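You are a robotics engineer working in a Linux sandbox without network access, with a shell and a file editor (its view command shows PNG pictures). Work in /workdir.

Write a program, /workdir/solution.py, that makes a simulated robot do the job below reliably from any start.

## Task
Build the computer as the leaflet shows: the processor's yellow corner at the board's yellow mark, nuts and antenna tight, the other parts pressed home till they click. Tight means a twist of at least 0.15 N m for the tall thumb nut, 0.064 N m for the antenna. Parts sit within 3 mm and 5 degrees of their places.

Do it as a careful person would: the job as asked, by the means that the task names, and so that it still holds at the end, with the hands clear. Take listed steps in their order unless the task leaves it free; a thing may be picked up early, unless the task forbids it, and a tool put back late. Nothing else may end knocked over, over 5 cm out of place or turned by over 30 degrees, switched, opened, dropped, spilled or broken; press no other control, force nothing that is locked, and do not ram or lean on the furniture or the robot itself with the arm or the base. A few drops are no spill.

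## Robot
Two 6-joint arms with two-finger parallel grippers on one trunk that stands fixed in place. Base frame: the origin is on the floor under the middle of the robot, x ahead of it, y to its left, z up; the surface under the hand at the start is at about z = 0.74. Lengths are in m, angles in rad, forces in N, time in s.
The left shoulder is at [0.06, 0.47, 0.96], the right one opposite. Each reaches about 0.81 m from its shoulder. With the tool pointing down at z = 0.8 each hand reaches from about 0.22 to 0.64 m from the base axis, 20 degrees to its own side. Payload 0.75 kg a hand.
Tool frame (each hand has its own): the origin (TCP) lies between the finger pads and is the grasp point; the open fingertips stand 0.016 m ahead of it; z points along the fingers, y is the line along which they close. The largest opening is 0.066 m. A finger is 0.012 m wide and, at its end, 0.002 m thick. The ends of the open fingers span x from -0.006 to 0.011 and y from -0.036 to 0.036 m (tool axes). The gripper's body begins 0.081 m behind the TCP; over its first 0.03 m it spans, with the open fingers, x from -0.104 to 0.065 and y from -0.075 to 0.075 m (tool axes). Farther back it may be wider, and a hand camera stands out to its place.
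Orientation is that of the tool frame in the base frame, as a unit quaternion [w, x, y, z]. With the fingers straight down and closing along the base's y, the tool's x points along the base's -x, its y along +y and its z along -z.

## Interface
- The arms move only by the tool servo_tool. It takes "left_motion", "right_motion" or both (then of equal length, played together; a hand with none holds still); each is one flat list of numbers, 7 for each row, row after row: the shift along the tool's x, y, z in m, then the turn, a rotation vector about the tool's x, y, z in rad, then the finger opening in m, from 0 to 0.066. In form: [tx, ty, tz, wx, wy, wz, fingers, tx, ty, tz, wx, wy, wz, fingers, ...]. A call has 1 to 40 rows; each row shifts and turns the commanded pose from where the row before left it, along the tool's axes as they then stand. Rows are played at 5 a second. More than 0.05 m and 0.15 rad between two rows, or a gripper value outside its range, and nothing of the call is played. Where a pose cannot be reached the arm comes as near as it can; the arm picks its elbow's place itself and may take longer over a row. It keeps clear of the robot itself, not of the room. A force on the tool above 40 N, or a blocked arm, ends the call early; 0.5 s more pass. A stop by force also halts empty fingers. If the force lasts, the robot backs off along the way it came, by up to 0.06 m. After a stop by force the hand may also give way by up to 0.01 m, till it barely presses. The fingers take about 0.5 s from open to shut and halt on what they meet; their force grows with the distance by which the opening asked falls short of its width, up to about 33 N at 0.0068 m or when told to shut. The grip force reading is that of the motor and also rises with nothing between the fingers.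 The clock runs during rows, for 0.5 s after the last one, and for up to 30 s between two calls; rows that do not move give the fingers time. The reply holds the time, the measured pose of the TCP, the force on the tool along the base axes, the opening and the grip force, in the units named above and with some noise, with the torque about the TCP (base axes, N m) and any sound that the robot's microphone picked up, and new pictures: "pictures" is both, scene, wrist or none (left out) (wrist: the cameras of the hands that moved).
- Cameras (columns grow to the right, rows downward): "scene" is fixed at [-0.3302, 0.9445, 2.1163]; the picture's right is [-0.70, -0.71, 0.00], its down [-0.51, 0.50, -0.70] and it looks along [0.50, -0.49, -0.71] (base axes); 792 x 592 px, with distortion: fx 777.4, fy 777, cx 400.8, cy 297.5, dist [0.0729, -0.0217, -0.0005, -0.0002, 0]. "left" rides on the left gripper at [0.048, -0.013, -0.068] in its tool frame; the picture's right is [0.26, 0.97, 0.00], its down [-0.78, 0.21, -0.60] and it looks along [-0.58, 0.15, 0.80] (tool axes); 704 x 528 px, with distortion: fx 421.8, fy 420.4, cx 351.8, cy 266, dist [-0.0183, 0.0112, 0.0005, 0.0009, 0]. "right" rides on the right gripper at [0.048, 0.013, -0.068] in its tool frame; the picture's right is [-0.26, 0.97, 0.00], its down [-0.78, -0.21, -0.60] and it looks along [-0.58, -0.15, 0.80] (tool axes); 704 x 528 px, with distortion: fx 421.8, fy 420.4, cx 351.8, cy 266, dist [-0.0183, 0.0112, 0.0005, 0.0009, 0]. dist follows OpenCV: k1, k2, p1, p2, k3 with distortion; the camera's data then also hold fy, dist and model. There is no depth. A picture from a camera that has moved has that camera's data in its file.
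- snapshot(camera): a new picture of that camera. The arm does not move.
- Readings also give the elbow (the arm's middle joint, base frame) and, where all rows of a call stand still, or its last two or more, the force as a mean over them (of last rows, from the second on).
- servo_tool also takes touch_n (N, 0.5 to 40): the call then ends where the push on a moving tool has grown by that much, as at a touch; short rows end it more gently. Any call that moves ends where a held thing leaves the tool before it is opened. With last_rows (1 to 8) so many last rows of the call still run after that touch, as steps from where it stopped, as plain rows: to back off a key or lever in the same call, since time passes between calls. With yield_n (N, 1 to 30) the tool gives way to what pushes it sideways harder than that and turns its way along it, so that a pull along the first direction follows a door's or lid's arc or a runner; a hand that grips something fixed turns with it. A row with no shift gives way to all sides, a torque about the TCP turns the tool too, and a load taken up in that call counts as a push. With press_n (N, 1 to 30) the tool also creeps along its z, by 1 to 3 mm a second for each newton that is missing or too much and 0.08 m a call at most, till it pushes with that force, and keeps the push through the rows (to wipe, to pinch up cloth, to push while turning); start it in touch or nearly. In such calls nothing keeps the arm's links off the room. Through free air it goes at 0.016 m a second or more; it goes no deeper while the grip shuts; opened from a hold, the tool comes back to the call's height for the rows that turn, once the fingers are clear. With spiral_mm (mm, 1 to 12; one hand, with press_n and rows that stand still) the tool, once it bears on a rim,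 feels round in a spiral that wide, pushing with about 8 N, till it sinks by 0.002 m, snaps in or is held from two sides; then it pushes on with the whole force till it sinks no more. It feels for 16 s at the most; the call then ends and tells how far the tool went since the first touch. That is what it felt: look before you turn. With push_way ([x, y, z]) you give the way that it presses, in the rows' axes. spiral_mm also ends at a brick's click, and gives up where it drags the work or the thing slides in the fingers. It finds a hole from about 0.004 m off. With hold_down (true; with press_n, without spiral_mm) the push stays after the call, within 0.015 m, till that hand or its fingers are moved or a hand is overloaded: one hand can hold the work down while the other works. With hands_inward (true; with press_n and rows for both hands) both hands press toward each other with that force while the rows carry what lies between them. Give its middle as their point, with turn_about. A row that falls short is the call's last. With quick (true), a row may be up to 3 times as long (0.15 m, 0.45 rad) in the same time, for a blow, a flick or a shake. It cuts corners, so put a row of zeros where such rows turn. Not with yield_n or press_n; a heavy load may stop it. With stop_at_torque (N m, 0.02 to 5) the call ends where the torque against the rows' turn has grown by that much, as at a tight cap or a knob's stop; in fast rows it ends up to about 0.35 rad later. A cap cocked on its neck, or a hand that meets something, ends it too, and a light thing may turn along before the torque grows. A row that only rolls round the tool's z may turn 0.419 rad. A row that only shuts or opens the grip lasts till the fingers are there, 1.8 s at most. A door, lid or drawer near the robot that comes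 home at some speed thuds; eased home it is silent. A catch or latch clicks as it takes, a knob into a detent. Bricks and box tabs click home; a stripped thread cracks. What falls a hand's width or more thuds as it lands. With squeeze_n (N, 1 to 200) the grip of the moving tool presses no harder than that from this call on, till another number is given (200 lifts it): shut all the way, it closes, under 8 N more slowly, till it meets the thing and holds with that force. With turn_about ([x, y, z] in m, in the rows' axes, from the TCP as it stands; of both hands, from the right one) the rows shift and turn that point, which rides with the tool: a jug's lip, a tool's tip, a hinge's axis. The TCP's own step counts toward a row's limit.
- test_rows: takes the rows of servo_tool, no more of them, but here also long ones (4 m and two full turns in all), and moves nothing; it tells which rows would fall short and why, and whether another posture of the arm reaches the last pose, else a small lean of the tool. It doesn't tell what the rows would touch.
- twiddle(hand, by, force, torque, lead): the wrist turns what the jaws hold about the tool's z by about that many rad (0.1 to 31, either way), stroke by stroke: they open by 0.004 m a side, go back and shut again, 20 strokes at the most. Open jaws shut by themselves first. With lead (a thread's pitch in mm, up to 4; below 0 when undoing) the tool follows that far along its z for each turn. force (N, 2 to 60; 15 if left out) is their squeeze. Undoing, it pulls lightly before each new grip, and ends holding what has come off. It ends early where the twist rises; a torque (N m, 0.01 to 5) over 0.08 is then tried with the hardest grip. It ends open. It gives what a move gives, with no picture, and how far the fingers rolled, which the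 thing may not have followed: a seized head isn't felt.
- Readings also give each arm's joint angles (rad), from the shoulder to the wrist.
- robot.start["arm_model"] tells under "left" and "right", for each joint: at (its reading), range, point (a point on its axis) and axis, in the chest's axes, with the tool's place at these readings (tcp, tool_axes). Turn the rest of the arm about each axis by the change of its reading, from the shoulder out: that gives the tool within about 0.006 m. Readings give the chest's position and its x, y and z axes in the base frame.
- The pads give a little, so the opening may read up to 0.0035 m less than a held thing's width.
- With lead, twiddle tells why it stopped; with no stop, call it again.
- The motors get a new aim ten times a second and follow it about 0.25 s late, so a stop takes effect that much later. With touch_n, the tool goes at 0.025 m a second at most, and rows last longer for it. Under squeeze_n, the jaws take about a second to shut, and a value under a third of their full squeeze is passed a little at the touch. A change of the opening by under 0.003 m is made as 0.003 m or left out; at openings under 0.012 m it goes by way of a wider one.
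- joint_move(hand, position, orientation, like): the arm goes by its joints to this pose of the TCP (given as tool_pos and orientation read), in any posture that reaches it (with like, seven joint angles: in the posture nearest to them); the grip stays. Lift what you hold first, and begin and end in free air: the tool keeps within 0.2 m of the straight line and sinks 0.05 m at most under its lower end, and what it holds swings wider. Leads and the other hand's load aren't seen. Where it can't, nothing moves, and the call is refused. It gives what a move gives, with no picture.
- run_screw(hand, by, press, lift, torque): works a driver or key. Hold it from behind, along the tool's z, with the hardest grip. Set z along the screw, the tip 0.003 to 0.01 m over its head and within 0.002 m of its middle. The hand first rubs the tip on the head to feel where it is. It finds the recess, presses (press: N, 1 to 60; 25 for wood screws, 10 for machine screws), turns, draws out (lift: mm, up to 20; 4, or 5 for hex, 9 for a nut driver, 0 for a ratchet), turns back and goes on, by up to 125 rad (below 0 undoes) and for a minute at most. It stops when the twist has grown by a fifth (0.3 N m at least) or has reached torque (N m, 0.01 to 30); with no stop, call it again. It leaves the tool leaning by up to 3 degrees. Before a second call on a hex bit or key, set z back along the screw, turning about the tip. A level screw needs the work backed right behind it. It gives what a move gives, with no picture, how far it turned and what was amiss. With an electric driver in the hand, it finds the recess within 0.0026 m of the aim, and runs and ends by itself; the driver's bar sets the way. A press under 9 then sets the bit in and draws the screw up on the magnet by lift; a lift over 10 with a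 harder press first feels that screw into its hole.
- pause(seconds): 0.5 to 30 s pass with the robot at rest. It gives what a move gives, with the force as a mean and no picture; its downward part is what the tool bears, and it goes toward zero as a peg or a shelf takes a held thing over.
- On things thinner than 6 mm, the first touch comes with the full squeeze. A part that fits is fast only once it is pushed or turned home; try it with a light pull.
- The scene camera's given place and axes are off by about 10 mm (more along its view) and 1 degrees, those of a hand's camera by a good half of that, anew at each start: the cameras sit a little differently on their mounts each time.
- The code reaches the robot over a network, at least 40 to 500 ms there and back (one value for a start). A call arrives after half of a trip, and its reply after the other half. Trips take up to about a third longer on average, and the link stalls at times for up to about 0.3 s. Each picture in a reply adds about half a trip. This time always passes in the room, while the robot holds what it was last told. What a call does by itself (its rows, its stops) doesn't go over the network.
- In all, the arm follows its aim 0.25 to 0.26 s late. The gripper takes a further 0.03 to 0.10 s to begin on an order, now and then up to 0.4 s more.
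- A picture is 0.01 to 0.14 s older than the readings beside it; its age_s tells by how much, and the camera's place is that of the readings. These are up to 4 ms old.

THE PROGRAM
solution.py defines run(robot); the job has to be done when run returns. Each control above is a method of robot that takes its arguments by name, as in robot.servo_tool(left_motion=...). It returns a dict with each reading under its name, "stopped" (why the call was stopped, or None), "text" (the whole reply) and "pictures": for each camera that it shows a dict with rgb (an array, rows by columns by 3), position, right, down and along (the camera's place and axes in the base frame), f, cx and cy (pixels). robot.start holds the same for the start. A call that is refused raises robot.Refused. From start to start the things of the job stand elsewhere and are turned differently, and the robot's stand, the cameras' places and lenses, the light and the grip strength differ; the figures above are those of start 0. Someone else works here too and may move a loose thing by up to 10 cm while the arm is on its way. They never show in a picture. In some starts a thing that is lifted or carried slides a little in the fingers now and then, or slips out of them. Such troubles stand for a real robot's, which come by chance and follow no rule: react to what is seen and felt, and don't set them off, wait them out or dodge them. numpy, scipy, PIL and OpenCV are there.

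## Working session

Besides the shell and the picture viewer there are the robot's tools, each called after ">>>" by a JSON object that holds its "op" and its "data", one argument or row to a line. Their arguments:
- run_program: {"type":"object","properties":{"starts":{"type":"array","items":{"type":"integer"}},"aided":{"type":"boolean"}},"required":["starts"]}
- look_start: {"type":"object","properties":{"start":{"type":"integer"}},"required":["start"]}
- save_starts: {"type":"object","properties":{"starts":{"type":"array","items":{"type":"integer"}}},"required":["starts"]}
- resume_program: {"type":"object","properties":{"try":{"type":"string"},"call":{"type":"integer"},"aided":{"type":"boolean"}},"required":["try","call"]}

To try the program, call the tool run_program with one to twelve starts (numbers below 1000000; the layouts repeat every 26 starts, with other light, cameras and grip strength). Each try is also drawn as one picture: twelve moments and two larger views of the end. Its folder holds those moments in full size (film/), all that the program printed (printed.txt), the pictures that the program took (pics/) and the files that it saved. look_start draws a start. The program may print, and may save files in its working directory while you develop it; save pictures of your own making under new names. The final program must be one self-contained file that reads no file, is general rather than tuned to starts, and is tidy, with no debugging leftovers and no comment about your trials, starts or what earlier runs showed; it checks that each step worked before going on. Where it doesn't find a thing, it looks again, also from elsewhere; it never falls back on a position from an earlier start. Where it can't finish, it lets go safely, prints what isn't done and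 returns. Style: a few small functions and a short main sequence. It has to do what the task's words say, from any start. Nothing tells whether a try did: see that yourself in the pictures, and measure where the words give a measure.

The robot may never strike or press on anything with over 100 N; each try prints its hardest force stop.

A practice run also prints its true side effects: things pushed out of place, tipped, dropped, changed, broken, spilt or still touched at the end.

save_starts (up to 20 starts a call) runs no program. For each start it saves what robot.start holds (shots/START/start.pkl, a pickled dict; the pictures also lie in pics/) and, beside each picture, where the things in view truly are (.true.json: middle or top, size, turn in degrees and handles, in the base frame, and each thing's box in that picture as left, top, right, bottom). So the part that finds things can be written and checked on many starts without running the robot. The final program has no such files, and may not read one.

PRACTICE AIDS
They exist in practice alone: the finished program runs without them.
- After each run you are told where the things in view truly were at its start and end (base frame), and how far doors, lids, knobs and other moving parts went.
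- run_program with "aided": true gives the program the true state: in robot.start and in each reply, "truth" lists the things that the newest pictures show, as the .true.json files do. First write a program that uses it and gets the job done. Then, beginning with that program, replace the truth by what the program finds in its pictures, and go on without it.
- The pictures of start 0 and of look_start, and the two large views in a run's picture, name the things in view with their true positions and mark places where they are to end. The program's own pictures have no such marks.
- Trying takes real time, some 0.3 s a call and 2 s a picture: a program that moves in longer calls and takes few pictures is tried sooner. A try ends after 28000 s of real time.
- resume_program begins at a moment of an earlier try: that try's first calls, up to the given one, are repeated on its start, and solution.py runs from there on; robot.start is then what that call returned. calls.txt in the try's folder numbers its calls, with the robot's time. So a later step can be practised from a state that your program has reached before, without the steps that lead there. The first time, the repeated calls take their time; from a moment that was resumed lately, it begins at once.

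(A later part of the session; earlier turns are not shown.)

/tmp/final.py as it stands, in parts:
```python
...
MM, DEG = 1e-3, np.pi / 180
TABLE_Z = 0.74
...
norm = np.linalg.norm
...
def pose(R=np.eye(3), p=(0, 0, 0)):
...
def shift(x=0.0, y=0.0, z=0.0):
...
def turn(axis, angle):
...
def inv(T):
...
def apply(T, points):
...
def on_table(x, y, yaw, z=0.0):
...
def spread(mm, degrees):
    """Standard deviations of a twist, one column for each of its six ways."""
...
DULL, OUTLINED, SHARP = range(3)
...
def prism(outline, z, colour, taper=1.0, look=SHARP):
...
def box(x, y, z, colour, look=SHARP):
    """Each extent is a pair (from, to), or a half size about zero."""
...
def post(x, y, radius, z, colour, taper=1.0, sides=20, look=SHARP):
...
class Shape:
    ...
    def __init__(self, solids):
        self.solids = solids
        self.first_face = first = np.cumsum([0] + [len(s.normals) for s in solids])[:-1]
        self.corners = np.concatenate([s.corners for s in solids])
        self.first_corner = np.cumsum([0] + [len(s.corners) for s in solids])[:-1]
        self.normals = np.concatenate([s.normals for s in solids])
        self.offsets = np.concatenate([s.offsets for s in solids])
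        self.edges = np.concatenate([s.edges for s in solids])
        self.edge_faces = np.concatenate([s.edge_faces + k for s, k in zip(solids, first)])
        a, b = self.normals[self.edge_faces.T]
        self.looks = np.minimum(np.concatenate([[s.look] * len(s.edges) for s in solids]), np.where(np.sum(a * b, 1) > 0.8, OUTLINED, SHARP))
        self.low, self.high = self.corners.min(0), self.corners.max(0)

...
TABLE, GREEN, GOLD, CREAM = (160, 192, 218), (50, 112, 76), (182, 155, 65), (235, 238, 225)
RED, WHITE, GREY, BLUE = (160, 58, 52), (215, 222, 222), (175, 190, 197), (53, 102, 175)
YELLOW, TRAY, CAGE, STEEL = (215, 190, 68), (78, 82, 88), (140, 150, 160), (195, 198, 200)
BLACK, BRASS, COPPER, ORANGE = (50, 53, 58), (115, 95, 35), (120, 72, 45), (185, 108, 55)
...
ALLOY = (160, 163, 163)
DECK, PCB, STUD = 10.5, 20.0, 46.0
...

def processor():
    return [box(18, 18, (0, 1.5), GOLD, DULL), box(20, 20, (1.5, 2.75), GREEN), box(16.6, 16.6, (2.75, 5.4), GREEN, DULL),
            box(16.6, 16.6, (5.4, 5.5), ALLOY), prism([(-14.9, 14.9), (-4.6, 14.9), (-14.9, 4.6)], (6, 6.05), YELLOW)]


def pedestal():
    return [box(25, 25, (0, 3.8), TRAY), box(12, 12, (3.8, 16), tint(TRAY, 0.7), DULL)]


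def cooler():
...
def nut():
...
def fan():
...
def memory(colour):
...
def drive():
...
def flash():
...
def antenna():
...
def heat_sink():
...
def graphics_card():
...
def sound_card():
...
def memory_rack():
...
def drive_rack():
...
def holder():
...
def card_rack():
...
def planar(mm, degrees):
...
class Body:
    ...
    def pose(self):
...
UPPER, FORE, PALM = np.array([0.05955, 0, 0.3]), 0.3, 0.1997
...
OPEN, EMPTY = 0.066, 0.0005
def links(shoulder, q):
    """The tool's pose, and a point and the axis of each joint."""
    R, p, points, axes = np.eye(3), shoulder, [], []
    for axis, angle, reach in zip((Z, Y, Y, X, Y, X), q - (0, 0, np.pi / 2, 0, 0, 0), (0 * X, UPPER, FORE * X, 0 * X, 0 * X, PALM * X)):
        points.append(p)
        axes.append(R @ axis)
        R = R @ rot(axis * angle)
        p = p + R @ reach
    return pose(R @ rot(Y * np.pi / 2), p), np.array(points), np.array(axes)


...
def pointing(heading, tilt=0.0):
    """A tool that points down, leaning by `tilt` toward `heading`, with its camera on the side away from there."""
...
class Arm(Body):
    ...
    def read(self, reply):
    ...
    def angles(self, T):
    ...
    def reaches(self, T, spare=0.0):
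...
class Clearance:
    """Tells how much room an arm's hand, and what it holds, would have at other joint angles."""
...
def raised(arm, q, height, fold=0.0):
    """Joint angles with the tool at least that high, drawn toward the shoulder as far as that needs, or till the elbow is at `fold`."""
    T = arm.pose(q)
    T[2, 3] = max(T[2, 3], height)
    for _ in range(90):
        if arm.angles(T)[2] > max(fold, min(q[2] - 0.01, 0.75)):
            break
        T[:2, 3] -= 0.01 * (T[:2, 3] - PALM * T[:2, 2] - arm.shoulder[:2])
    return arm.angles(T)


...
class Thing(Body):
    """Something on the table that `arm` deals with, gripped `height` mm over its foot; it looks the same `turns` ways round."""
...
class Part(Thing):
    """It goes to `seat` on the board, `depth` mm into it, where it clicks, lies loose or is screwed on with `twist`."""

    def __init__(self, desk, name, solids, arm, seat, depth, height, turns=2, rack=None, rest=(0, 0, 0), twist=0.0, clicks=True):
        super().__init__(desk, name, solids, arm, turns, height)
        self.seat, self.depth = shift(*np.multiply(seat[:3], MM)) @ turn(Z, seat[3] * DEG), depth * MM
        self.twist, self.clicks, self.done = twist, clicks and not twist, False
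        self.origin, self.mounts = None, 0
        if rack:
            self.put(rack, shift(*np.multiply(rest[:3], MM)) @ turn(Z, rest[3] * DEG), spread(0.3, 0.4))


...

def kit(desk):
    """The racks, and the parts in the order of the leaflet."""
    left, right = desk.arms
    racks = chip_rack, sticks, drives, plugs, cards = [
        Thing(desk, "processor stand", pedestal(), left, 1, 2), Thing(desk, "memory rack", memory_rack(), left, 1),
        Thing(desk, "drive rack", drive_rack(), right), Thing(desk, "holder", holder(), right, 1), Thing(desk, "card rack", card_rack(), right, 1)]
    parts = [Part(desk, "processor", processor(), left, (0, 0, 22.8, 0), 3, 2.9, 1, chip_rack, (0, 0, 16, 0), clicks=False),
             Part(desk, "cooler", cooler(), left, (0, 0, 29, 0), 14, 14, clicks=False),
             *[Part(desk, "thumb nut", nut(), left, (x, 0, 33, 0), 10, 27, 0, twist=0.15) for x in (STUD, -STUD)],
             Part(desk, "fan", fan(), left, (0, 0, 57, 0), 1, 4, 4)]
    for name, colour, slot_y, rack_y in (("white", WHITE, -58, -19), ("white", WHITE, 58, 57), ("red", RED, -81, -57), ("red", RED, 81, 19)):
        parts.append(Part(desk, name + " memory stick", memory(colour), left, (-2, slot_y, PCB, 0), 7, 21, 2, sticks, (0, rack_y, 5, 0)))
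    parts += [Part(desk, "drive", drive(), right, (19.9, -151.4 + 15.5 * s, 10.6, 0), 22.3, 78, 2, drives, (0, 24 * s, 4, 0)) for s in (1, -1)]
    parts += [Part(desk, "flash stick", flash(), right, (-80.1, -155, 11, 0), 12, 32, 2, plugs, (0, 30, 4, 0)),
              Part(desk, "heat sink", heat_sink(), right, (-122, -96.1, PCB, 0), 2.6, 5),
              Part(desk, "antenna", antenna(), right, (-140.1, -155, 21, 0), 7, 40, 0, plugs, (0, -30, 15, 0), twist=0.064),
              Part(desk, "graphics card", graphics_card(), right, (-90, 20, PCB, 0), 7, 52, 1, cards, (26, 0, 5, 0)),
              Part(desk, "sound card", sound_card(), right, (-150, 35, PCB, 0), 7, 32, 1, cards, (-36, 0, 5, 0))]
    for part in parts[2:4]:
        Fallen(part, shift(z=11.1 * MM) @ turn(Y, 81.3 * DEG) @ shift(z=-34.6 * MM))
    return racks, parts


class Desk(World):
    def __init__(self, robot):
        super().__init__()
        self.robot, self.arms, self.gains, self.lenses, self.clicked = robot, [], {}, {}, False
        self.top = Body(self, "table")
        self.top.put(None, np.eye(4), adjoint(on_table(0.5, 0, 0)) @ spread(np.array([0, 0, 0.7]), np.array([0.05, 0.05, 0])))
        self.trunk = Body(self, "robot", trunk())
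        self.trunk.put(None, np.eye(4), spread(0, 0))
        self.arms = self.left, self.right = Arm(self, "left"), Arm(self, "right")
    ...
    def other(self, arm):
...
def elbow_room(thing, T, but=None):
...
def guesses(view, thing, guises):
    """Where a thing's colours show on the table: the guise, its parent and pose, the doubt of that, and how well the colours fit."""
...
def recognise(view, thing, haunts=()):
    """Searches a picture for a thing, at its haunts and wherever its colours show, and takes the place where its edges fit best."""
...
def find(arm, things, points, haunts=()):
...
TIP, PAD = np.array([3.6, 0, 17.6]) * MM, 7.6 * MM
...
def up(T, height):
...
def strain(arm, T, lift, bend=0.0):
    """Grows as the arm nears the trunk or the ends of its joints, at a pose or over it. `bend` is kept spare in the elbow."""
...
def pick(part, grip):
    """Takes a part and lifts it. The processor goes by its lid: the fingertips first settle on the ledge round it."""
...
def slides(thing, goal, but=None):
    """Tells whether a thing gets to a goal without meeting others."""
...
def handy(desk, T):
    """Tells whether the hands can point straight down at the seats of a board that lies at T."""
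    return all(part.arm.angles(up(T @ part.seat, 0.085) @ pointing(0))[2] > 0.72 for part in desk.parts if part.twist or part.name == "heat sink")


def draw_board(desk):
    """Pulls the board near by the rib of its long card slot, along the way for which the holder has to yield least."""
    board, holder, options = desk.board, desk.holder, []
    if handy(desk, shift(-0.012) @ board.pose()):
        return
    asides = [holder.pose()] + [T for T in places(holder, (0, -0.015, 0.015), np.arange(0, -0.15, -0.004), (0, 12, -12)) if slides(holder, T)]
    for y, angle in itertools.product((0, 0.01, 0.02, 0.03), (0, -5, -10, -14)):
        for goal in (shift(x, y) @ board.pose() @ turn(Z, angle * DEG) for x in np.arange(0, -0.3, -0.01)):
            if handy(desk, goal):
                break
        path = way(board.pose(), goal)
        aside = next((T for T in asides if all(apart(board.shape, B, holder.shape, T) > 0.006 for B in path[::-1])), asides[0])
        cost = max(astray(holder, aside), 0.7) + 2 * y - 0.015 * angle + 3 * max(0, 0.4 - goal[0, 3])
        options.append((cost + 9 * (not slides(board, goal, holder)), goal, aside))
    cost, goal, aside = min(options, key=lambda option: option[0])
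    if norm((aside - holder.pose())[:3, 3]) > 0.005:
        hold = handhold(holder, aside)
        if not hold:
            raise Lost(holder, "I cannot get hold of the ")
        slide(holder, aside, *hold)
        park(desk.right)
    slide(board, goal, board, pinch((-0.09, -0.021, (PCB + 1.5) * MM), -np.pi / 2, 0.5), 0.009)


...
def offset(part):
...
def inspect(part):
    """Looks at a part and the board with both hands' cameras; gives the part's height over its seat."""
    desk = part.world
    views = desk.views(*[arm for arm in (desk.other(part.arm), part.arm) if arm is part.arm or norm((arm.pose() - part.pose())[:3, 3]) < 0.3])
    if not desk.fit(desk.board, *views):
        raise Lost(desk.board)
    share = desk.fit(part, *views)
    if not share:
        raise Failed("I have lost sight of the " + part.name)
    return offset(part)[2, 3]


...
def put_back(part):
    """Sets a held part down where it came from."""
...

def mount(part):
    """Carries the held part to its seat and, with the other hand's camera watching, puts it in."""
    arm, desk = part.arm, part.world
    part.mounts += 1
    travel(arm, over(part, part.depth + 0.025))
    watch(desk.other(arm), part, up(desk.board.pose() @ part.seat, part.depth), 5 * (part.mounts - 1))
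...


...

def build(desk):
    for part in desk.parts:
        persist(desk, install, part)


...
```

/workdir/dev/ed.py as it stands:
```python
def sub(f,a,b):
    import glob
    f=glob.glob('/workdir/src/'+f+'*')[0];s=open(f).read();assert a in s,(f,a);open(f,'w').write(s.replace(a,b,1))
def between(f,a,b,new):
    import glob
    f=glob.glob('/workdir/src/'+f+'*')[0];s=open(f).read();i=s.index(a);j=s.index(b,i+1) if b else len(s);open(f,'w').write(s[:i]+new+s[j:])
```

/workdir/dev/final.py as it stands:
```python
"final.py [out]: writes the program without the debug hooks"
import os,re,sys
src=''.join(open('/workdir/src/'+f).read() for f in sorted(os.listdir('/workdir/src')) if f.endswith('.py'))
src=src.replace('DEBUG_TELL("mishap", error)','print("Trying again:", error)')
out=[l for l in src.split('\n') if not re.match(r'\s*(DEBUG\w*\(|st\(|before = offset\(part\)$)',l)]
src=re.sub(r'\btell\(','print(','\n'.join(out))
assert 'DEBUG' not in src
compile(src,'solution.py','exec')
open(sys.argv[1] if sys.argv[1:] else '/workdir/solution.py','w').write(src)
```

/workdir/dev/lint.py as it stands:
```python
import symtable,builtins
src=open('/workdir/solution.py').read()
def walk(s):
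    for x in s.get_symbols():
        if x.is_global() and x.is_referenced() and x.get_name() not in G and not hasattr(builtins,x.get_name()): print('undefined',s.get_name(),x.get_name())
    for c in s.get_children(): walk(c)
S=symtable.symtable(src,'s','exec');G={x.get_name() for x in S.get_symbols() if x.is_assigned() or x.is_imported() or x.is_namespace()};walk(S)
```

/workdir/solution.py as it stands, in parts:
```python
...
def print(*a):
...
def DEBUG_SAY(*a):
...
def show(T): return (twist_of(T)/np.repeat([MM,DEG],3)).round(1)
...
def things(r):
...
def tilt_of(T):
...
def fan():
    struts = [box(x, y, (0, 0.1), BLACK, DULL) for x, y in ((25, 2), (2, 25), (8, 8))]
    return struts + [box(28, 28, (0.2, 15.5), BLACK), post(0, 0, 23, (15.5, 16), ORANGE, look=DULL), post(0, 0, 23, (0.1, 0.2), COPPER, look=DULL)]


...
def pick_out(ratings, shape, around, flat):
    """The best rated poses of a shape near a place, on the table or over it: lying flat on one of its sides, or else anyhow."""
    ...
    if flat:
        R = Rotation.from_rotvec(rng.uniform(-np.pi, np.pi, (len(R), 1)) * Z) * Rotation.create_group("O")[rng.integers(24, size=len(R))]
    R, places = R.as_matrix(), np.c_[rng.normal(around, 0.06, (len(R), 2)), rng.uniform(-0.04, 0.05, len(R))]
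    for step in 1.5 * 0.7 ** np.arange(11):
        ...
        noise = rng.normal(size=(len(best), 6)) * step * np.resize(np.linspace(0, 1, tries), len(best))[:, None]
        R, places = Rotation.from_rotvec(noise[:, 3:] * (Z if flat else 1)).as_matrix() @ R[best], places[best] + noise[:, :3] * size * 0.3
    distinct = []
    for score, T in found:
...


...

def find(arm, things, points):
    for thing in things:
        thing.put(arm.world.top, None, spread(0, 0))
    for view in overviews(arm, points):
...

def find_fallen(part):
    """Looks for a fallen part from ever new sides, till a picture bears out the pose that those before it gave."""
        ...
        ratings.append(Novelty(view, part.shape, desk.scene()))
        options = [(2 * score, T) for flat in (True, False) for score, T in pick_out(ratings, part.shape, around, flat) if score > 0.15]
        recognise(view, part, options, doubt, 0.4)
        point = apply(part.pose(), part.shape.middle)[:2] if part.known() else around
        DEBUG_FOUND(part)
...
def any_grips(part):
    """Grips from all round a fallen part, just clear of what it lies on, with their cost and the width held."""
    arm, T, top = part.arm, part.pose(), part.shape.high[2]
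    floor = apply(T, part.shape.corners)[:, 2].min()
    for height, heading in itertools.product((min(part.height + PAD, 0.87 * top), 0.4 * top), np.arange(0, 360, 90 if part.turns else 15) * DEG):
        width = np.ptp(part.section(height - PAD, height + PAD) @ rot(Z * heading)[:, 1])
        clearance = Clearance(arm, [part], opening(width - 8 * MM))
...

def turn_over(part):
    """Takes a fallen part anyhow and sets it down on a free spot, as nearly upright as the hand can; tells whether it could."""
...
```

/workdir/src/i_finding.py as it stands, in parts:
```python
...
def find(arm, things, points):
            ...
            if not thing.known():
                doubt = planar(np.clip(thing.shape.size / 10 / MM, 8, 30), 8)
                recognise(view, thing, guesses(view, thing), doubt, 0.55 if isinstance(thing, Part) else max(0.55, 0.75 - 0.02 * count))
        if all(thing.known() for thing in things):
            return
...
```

```bash
cd /workdir && cp -r src /tmp/src_before_tidy && cat > /tmp/e.py <<'EOF'
exec(open('/workdir/dev/ed.py').read())
sub('b','''        self.looks = np.minimum(np.concatenate([[s.look] * len(s.edges) for s in solids]), np.where(np.sum(a * b, 1) > 0.8, OUTLINED, SHARP))
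''','''        looks = np.concatenate([[s.look] * len(s.edges) for s in solids])
        self.looks = np.minimum(looks, np.where(np.sum(a * b, 1) > 0.8, OUTLINED, SHARP))
''')
between('c','def processor():','def pedestal():','''def processor():
    return [box(18, 18, (0, 0.4), GREEN, DULL), box(19.9, 19.9, (0.4, 1.9), GREEN, OUTLINED),
            box(16.75, 16.75, (1.9, 5.1), GREEN, DULL), box(16.75, 16.75, (5.1, 5.2), ALLOY),
            prism([(-15.5, 15.5), (-4.4, 15.5), (-15.5, 4.4)], (5.8, 5.85), YELLOW)]


''')
sub('c','''    return struts + [box(28, 28, (0.2, 15.5), BLACK), post(0, 0, 23, (15.5, 16), ORANGE, look=DULL), post(0, 0, 23, (0.1, 0.2), COPPER, look=DULL)]
''','''    blades = [post(0, 0, 23, (15.5, 16), ORANGE, look=DULL), post(0, 0, 23, (0.1, 0.2), COPPER, look=DULL)]
    return struts + [box(28, 28, (0.2, 15.5), BLACK)] + blades
''')
sub('d','''        R = Rotation.from_rotvec(rng.uniform(-np.pi, np.pi, (len(R), 1)) * Z) * Rotation.create_group("O")[rng.integers(24, size=len(R))]
''','''        yaws = rng.uniform(-np.pi, np.pi, (len(R), 1))
        R = Rotation.from_rotvec(yaws * Z) * Rotation.create_group("O")[rng.integers(24, size=len(R))]
''')
sub('d','''        R, places = Rotation.from_rotvec(noise[:, 3:] * (Z if flat else 1)).as_matrix() @ R[best], places[best] + noise[:, :3] * size * 0.3
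''','''        R = Rotation.from_rotvec(noise[:, 3:] * (Z if flat else 1)).as_matrix() @ R[best]
        places = places[best] + noise[:, :3] * size * 0.3
''')
sub('f','''    for axis, angle, reach in zip((Z, Y, Y, X, Y, X), q - (0, 0, np.pi / 2, 0, 0, 0), (0 * X, UPPER, FORE * X, 0 * X, 0 * X, PALM * X)):
''','''    reaches = 0 * X, UPPER, FORE * X, 0 * X, 0 * X, PALM * X
    for axis, angle, reach in zip((Z, Y, Y, X, Y, X), q - (0, 0, np.pi / 2, 0, 0, 0), reaches):
''')
sub('g','''    """Joint angles with the tool at least that high, drawn toward the shoulder as far as that needs, or till the elbow is at `fold`."""
''','''    """Joint angles with the tool at least that high, drawn toward the shoulder as far as needed or till the elbow is at `fold`."""
''')
between('h','def kit(desk):','class Desk(World):','''def kit(desk):
    """The racks, and the parts in the order of the leaflet."""
    left, right = desk.arms
    racks = stand, sticks, drives, plugs, cards = [
        Thing(desk, "processor stand", pedestal(), left, 1, 2), Thing(desk, "memory rack", memory_rack(), left, 1),
        Thing(desk, "drive rack", drive_rack(), right), Thing(desk, "holder", holder(), right, 1),
        Thing(desk, "card rack", card_rack(), right, 1)]
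    slots = ("white", WHITE, -58, -19), ("white", WHITE, 58, 57), ("red", RED, -81, -57), ("red", RED, 81, 19)
    return racks, [
        Part(desk, "processor", processor(), left, (0, 0, 22.8), 3, 2.3, 1, stand, (0, 0, 16), clicks=False),
        Part(desk, "cooler", cooler(), left, (0, 0, 29), 14, 14, clicks=False),
        *[Part(desk, "thumb nut", nut(), left, (x, 0, 33), 10, 27, 0, twist=0.15) for x in (STUD, -STUD)],
        Part(desk, "fan", fan(), left, (0, 0, 57), 1, 4, 4),
        *[Part(desk, name + " memory stick", memory(colour), left, (-2, y, PCB), 7, 21, 2, sticks, (0, place, 5))
          for name, colour, y, place in slots],
        *[Part(desk, "drive", drive(), right, (19.9, y, 10.6), 22.3, 78, 2, drives, (0, place, 4))
          for y, place in ((-135.9, 24), (-166.9, -24))],
        Part(desk, "flash stick", flash(), right, (-80.1, -155, 11), 12, 32, 2, plugs, (0, 30, 4)),
        Part(desk, "heat sink", heat_sink(), right, (-122, -96.1, PCB), 2.6, 5),
        Part(desk, "antenna", antenna(), right, (-140.1, -155, 21), 7, 40, 0, plugs, (0, -30, 15), twist=0.064),
        Part(desk, "graphics card", graphics_card(), right, (-90, 20, PCB), 7, 42, 1, cards, (26, 0, 5)),
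        Part(desk, "sound card", sound_card(), right, (-150, 35, PCB), 7, 32, 1, cards, (-36, 0, 5))]


''')
sub('h','''    """It goes to `seat` on the board, `depth` mm into it, where it clicks, lies loose or is screwed on with `twist`."""
''','''    """It goes from `rest` in its rack to `seat` on the board, `depth` mm into it, and clicks, lies loose or takes a `twist`."""
''')
sub('h','''shift(*np.multiply(seat[:3], MM)) @ turn(Z, seat[3] * DEG), depth * MM''','''shift(*np.multiply(seat, MM)), depth * MM''')
sub('h','''shift(*np.multiply(rest[:3], MM)) @ turn(Z, rest[3] * DEG), spread(0.3, 0.4))''','''shift(*np.multiply(rest, MM)), spread(0.3, 0.4))''')
sub('i','''                doubt = planar(np.clip(thing.shape.size / 10 / MM, 8, 30), 8)
                recognise(view, thing, guesses(view, thing), doubt, 0.55 if isinstance(thing, Part) else max(0.55, 0.75 - 0.02 * count))
''','''                least = 0.55 if isinstance(thing, Part) else max(0.55, 0.75 - 0.02 * count)
                recognise(view, thing, guesses(view, thing), planar(np.clip(thing.shape.size / 10 / MM, 8, 30), 8), least)
''')
sub('i','''def find(arm, things, points):
''','''def find(arm, things, points):
    """Looks round these places till it has seen all the things. At first, a rack has to fit better than a part."""
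''')
sub('i','''        options = [(2 * score, T) for flat in (True, False) for score, T in pick_out(ratings, part.shape, around, flat) if score > 0.15]
        recognise(view, part, options, doubt, 0.4)
''','''        options = pick_out(ratings, part.shape, around, flat=True) + pick_out(ratings, part.shape, around, flat=False)
        recognise(view, part, [(2 * score, T) for score, T in options if score > 0.15], doubt, 0.4)
''')
sub('j','''    return all(part.arm.angles(up(T @ part.seat, 0.085) @ pointing(0))[2] > 0.72 for part in desk.parts if part.twist or part.name == "heat sink")
''','''    parts = [part for part in desk.parts if part.twist or part.name == "heat sink"]
    return all(part.arm.angles(up(T @ part.seat, 0.085) @ pointing(0))[2] > 0.72 for part in parts)
''')
sub('j','''    asides = [holder.pose()] + [T for T in places(holder, (0, -0.015, 0.015), np.arange(0, -0.15, -0.004), (0, 12, -12)) if slides(holder, T)]
''','''    asides = places(holder, (0, -0.015, 0.015), np.arange(0, -0.15, -0.004), (0, 12, -12))
    asides = [holder.pose()] + [T for T in asides if slides(holder, T)]
''')
sub('k','''    desk = part.world
    before = offset(part)
    views = desk.views(*[arm for arm in (desk.other(part.arm), part.arm) if arm is part.arm or norm((arm.pose() - part.pose())[:3, 3]) < 0.3])
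''','''    desk, other = part.world, part.world.other(part.arm)
    before = offset(part)
    views = desk.views(other, part.arm) if norm((other.pose() - part.pose())[:3, 3]) < 0.3 else desk.views(part.arm)
''')
sub('k','''    floor = apply(T, part.shape.corners)[:, 2].min()
    for height, heading in itertools.product((min(part.height + PAD, 0.87 * top), 0.4 * top), np.arange(0, 360, 90 if part.turns else 15) * DEG):
''','''    floor, heights = apply(T, part.shape.corners)[:, 2].min(), (min(part.height + PAD, 0.87 * top), 0.4 * top)
    for height, heading in itertools.product(heights, np.arange(0, 360, 90 if part.turns else 15) * DEG):
''')
between('k','def turn_over(part):','def mount(part):','''def set_downs(part):
    """Poses of the tool over a free spot near the arm, with the strain at each."""
    arm = part.arm
    spots = [on_table(x, y * arm.sign, 0) for x in np.arange(0.32, 0.56, 0.02) for y in np.arange(0.1, 0.52, 0.02)]
    spot = max(spots, key=lambda T: min(elbow_room(part, T), 0.07) - 0.15 * norm(T[:2, 3] - (0.44, 0.32 * arm.sign)))
    downs = [up(spot, 0.03) @ pointing(heading * DEG, lean * DEG) for heading in range(0, 360, 30) for lean in range(-50, 61, 5)]
    return [(strain(arm, T, 0.05), T) for T in downs]


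def turn_over(part):
    """Takes a fallen part anyhow and sets it down on a free spot, as nearly upright as the hand can; tells whether it could."""
    arm, room = part.arm, Clearance(part.arm, [part], OPEN)
    options = [(cost + more + 8 * tilt_of(T @ inv(grip)), grip, width, T @ inv(grip))
               for (cost, grip, width), (more, T) in itertools.product(any_grips(part), set_downs(part))]
    for cost, grip, width, place in sorted(options, key=lambda option: option[0]):
        place = up(place, TABLE_Z - apply(place, part.shape.corners)[:, 2].min())
        if cost < np.inf and arm.reaches(place @ grip) and room(arm.angles(place @ grip)) > 0:
            DEBUG_SAY("turn over", cost, show(part.pose() @ grip), "width", width, "to", show(place), tilt_of(place) / DEG, show(place @ grip))
            part.origin = part.world.top, place
            pick(part, grip, width)
            put_back(part)
            find_fallen(part)
            return True
    return False


''')
sub('l','''        build(desk)
    except (Failed, Hopeless) as error:
''','''        build(desk)
    except Exception as error:
''')
EOF
python3 /tmp/e.py && python3 dev/final.py && python3 dev/lint.py; awk 'length>135{print FNR": "length": "$0}' solution.py; python3 - <<'EOF'
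import re
s=open('/workdir/solution.py').read()
names=set(re.findall(r'^\s*(?:def|class) (\w+)',s,re.M))|set(re.findall(r'\b[A-Z][A-Z_]+\b',s))|set(re.findall(r'self\.(\w+)',s))
print([n for n in names if len(re.findall(r'\b'+n+r'\b',s))<2])
EOF
python3 -m pyflakes solution.py 2>&1 | head; tail -60 solution.py
```

```text
['INTER_CUBIC', 'run', 'INTER_LINEAR']
python3.13: No module named pyflakes
    if not part.twist:
        check(part)


def withdraw(arm):
    """Stops pushing, opens an empty hand and lifts the hand a little."""
    arm.bear(arm.pose())
    if len(arm.family()) == 1 and arm.gap > EMPTY:
        arm.fingers(min(OPEN, arm.gap + 0.014))
    arm.play(arm.rows_to([raised(arm, arm.q, min(arm.pose()[2, 3] + 0.05, 1.0))], 0.008))


def persist(desk, step, *arguments):
    """Does a step; after a mishap, gets the hands clear, looks again and starts the step anew."""
    mishap = None
    for _ in range(6):
        try:
            for arm in desk.arms if mishap else ():
                withdraw(arm)
            if isinstance(mishap, Lost):
                find_again(mishap.thing)
            return step(*arguments)
        except Failed as error:
            print("Trying again:", error)
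            mishap = error
    raise mishap


def hands_off(desk):
    """Sets a part that is still held down where it came from, and takes the hands out of the way."""
    for arm in desk.arms:
        withdraw(arm)
    for part in desk.held():
        park(desk.other(part.arm))
        put_back(part)
    for arm in desk.arms:
        park(arm)


def build(desk):
    for part in desk.parts:
        persist(desk, install, part)


def run(robot):
    desk = Desk(robot)
    try:
        for arm in desk.arms:
            persist(desk, calibrate, arm)
        persist(desk, survey, desk)
        persist(desk, draw_board, desk)
        build(desk)
    except Exception as error:
        print("Stopped:", error)
    try:
        persist(desk, hands_off, desk)
    except (Failed, Hopeless) as error:
        print("The hands are not clear:", error)
    left = [part.name for part in desk.parts if not part.done]
    print("Not done: " + ", ".join(left) if left else "The computer is built.")
```

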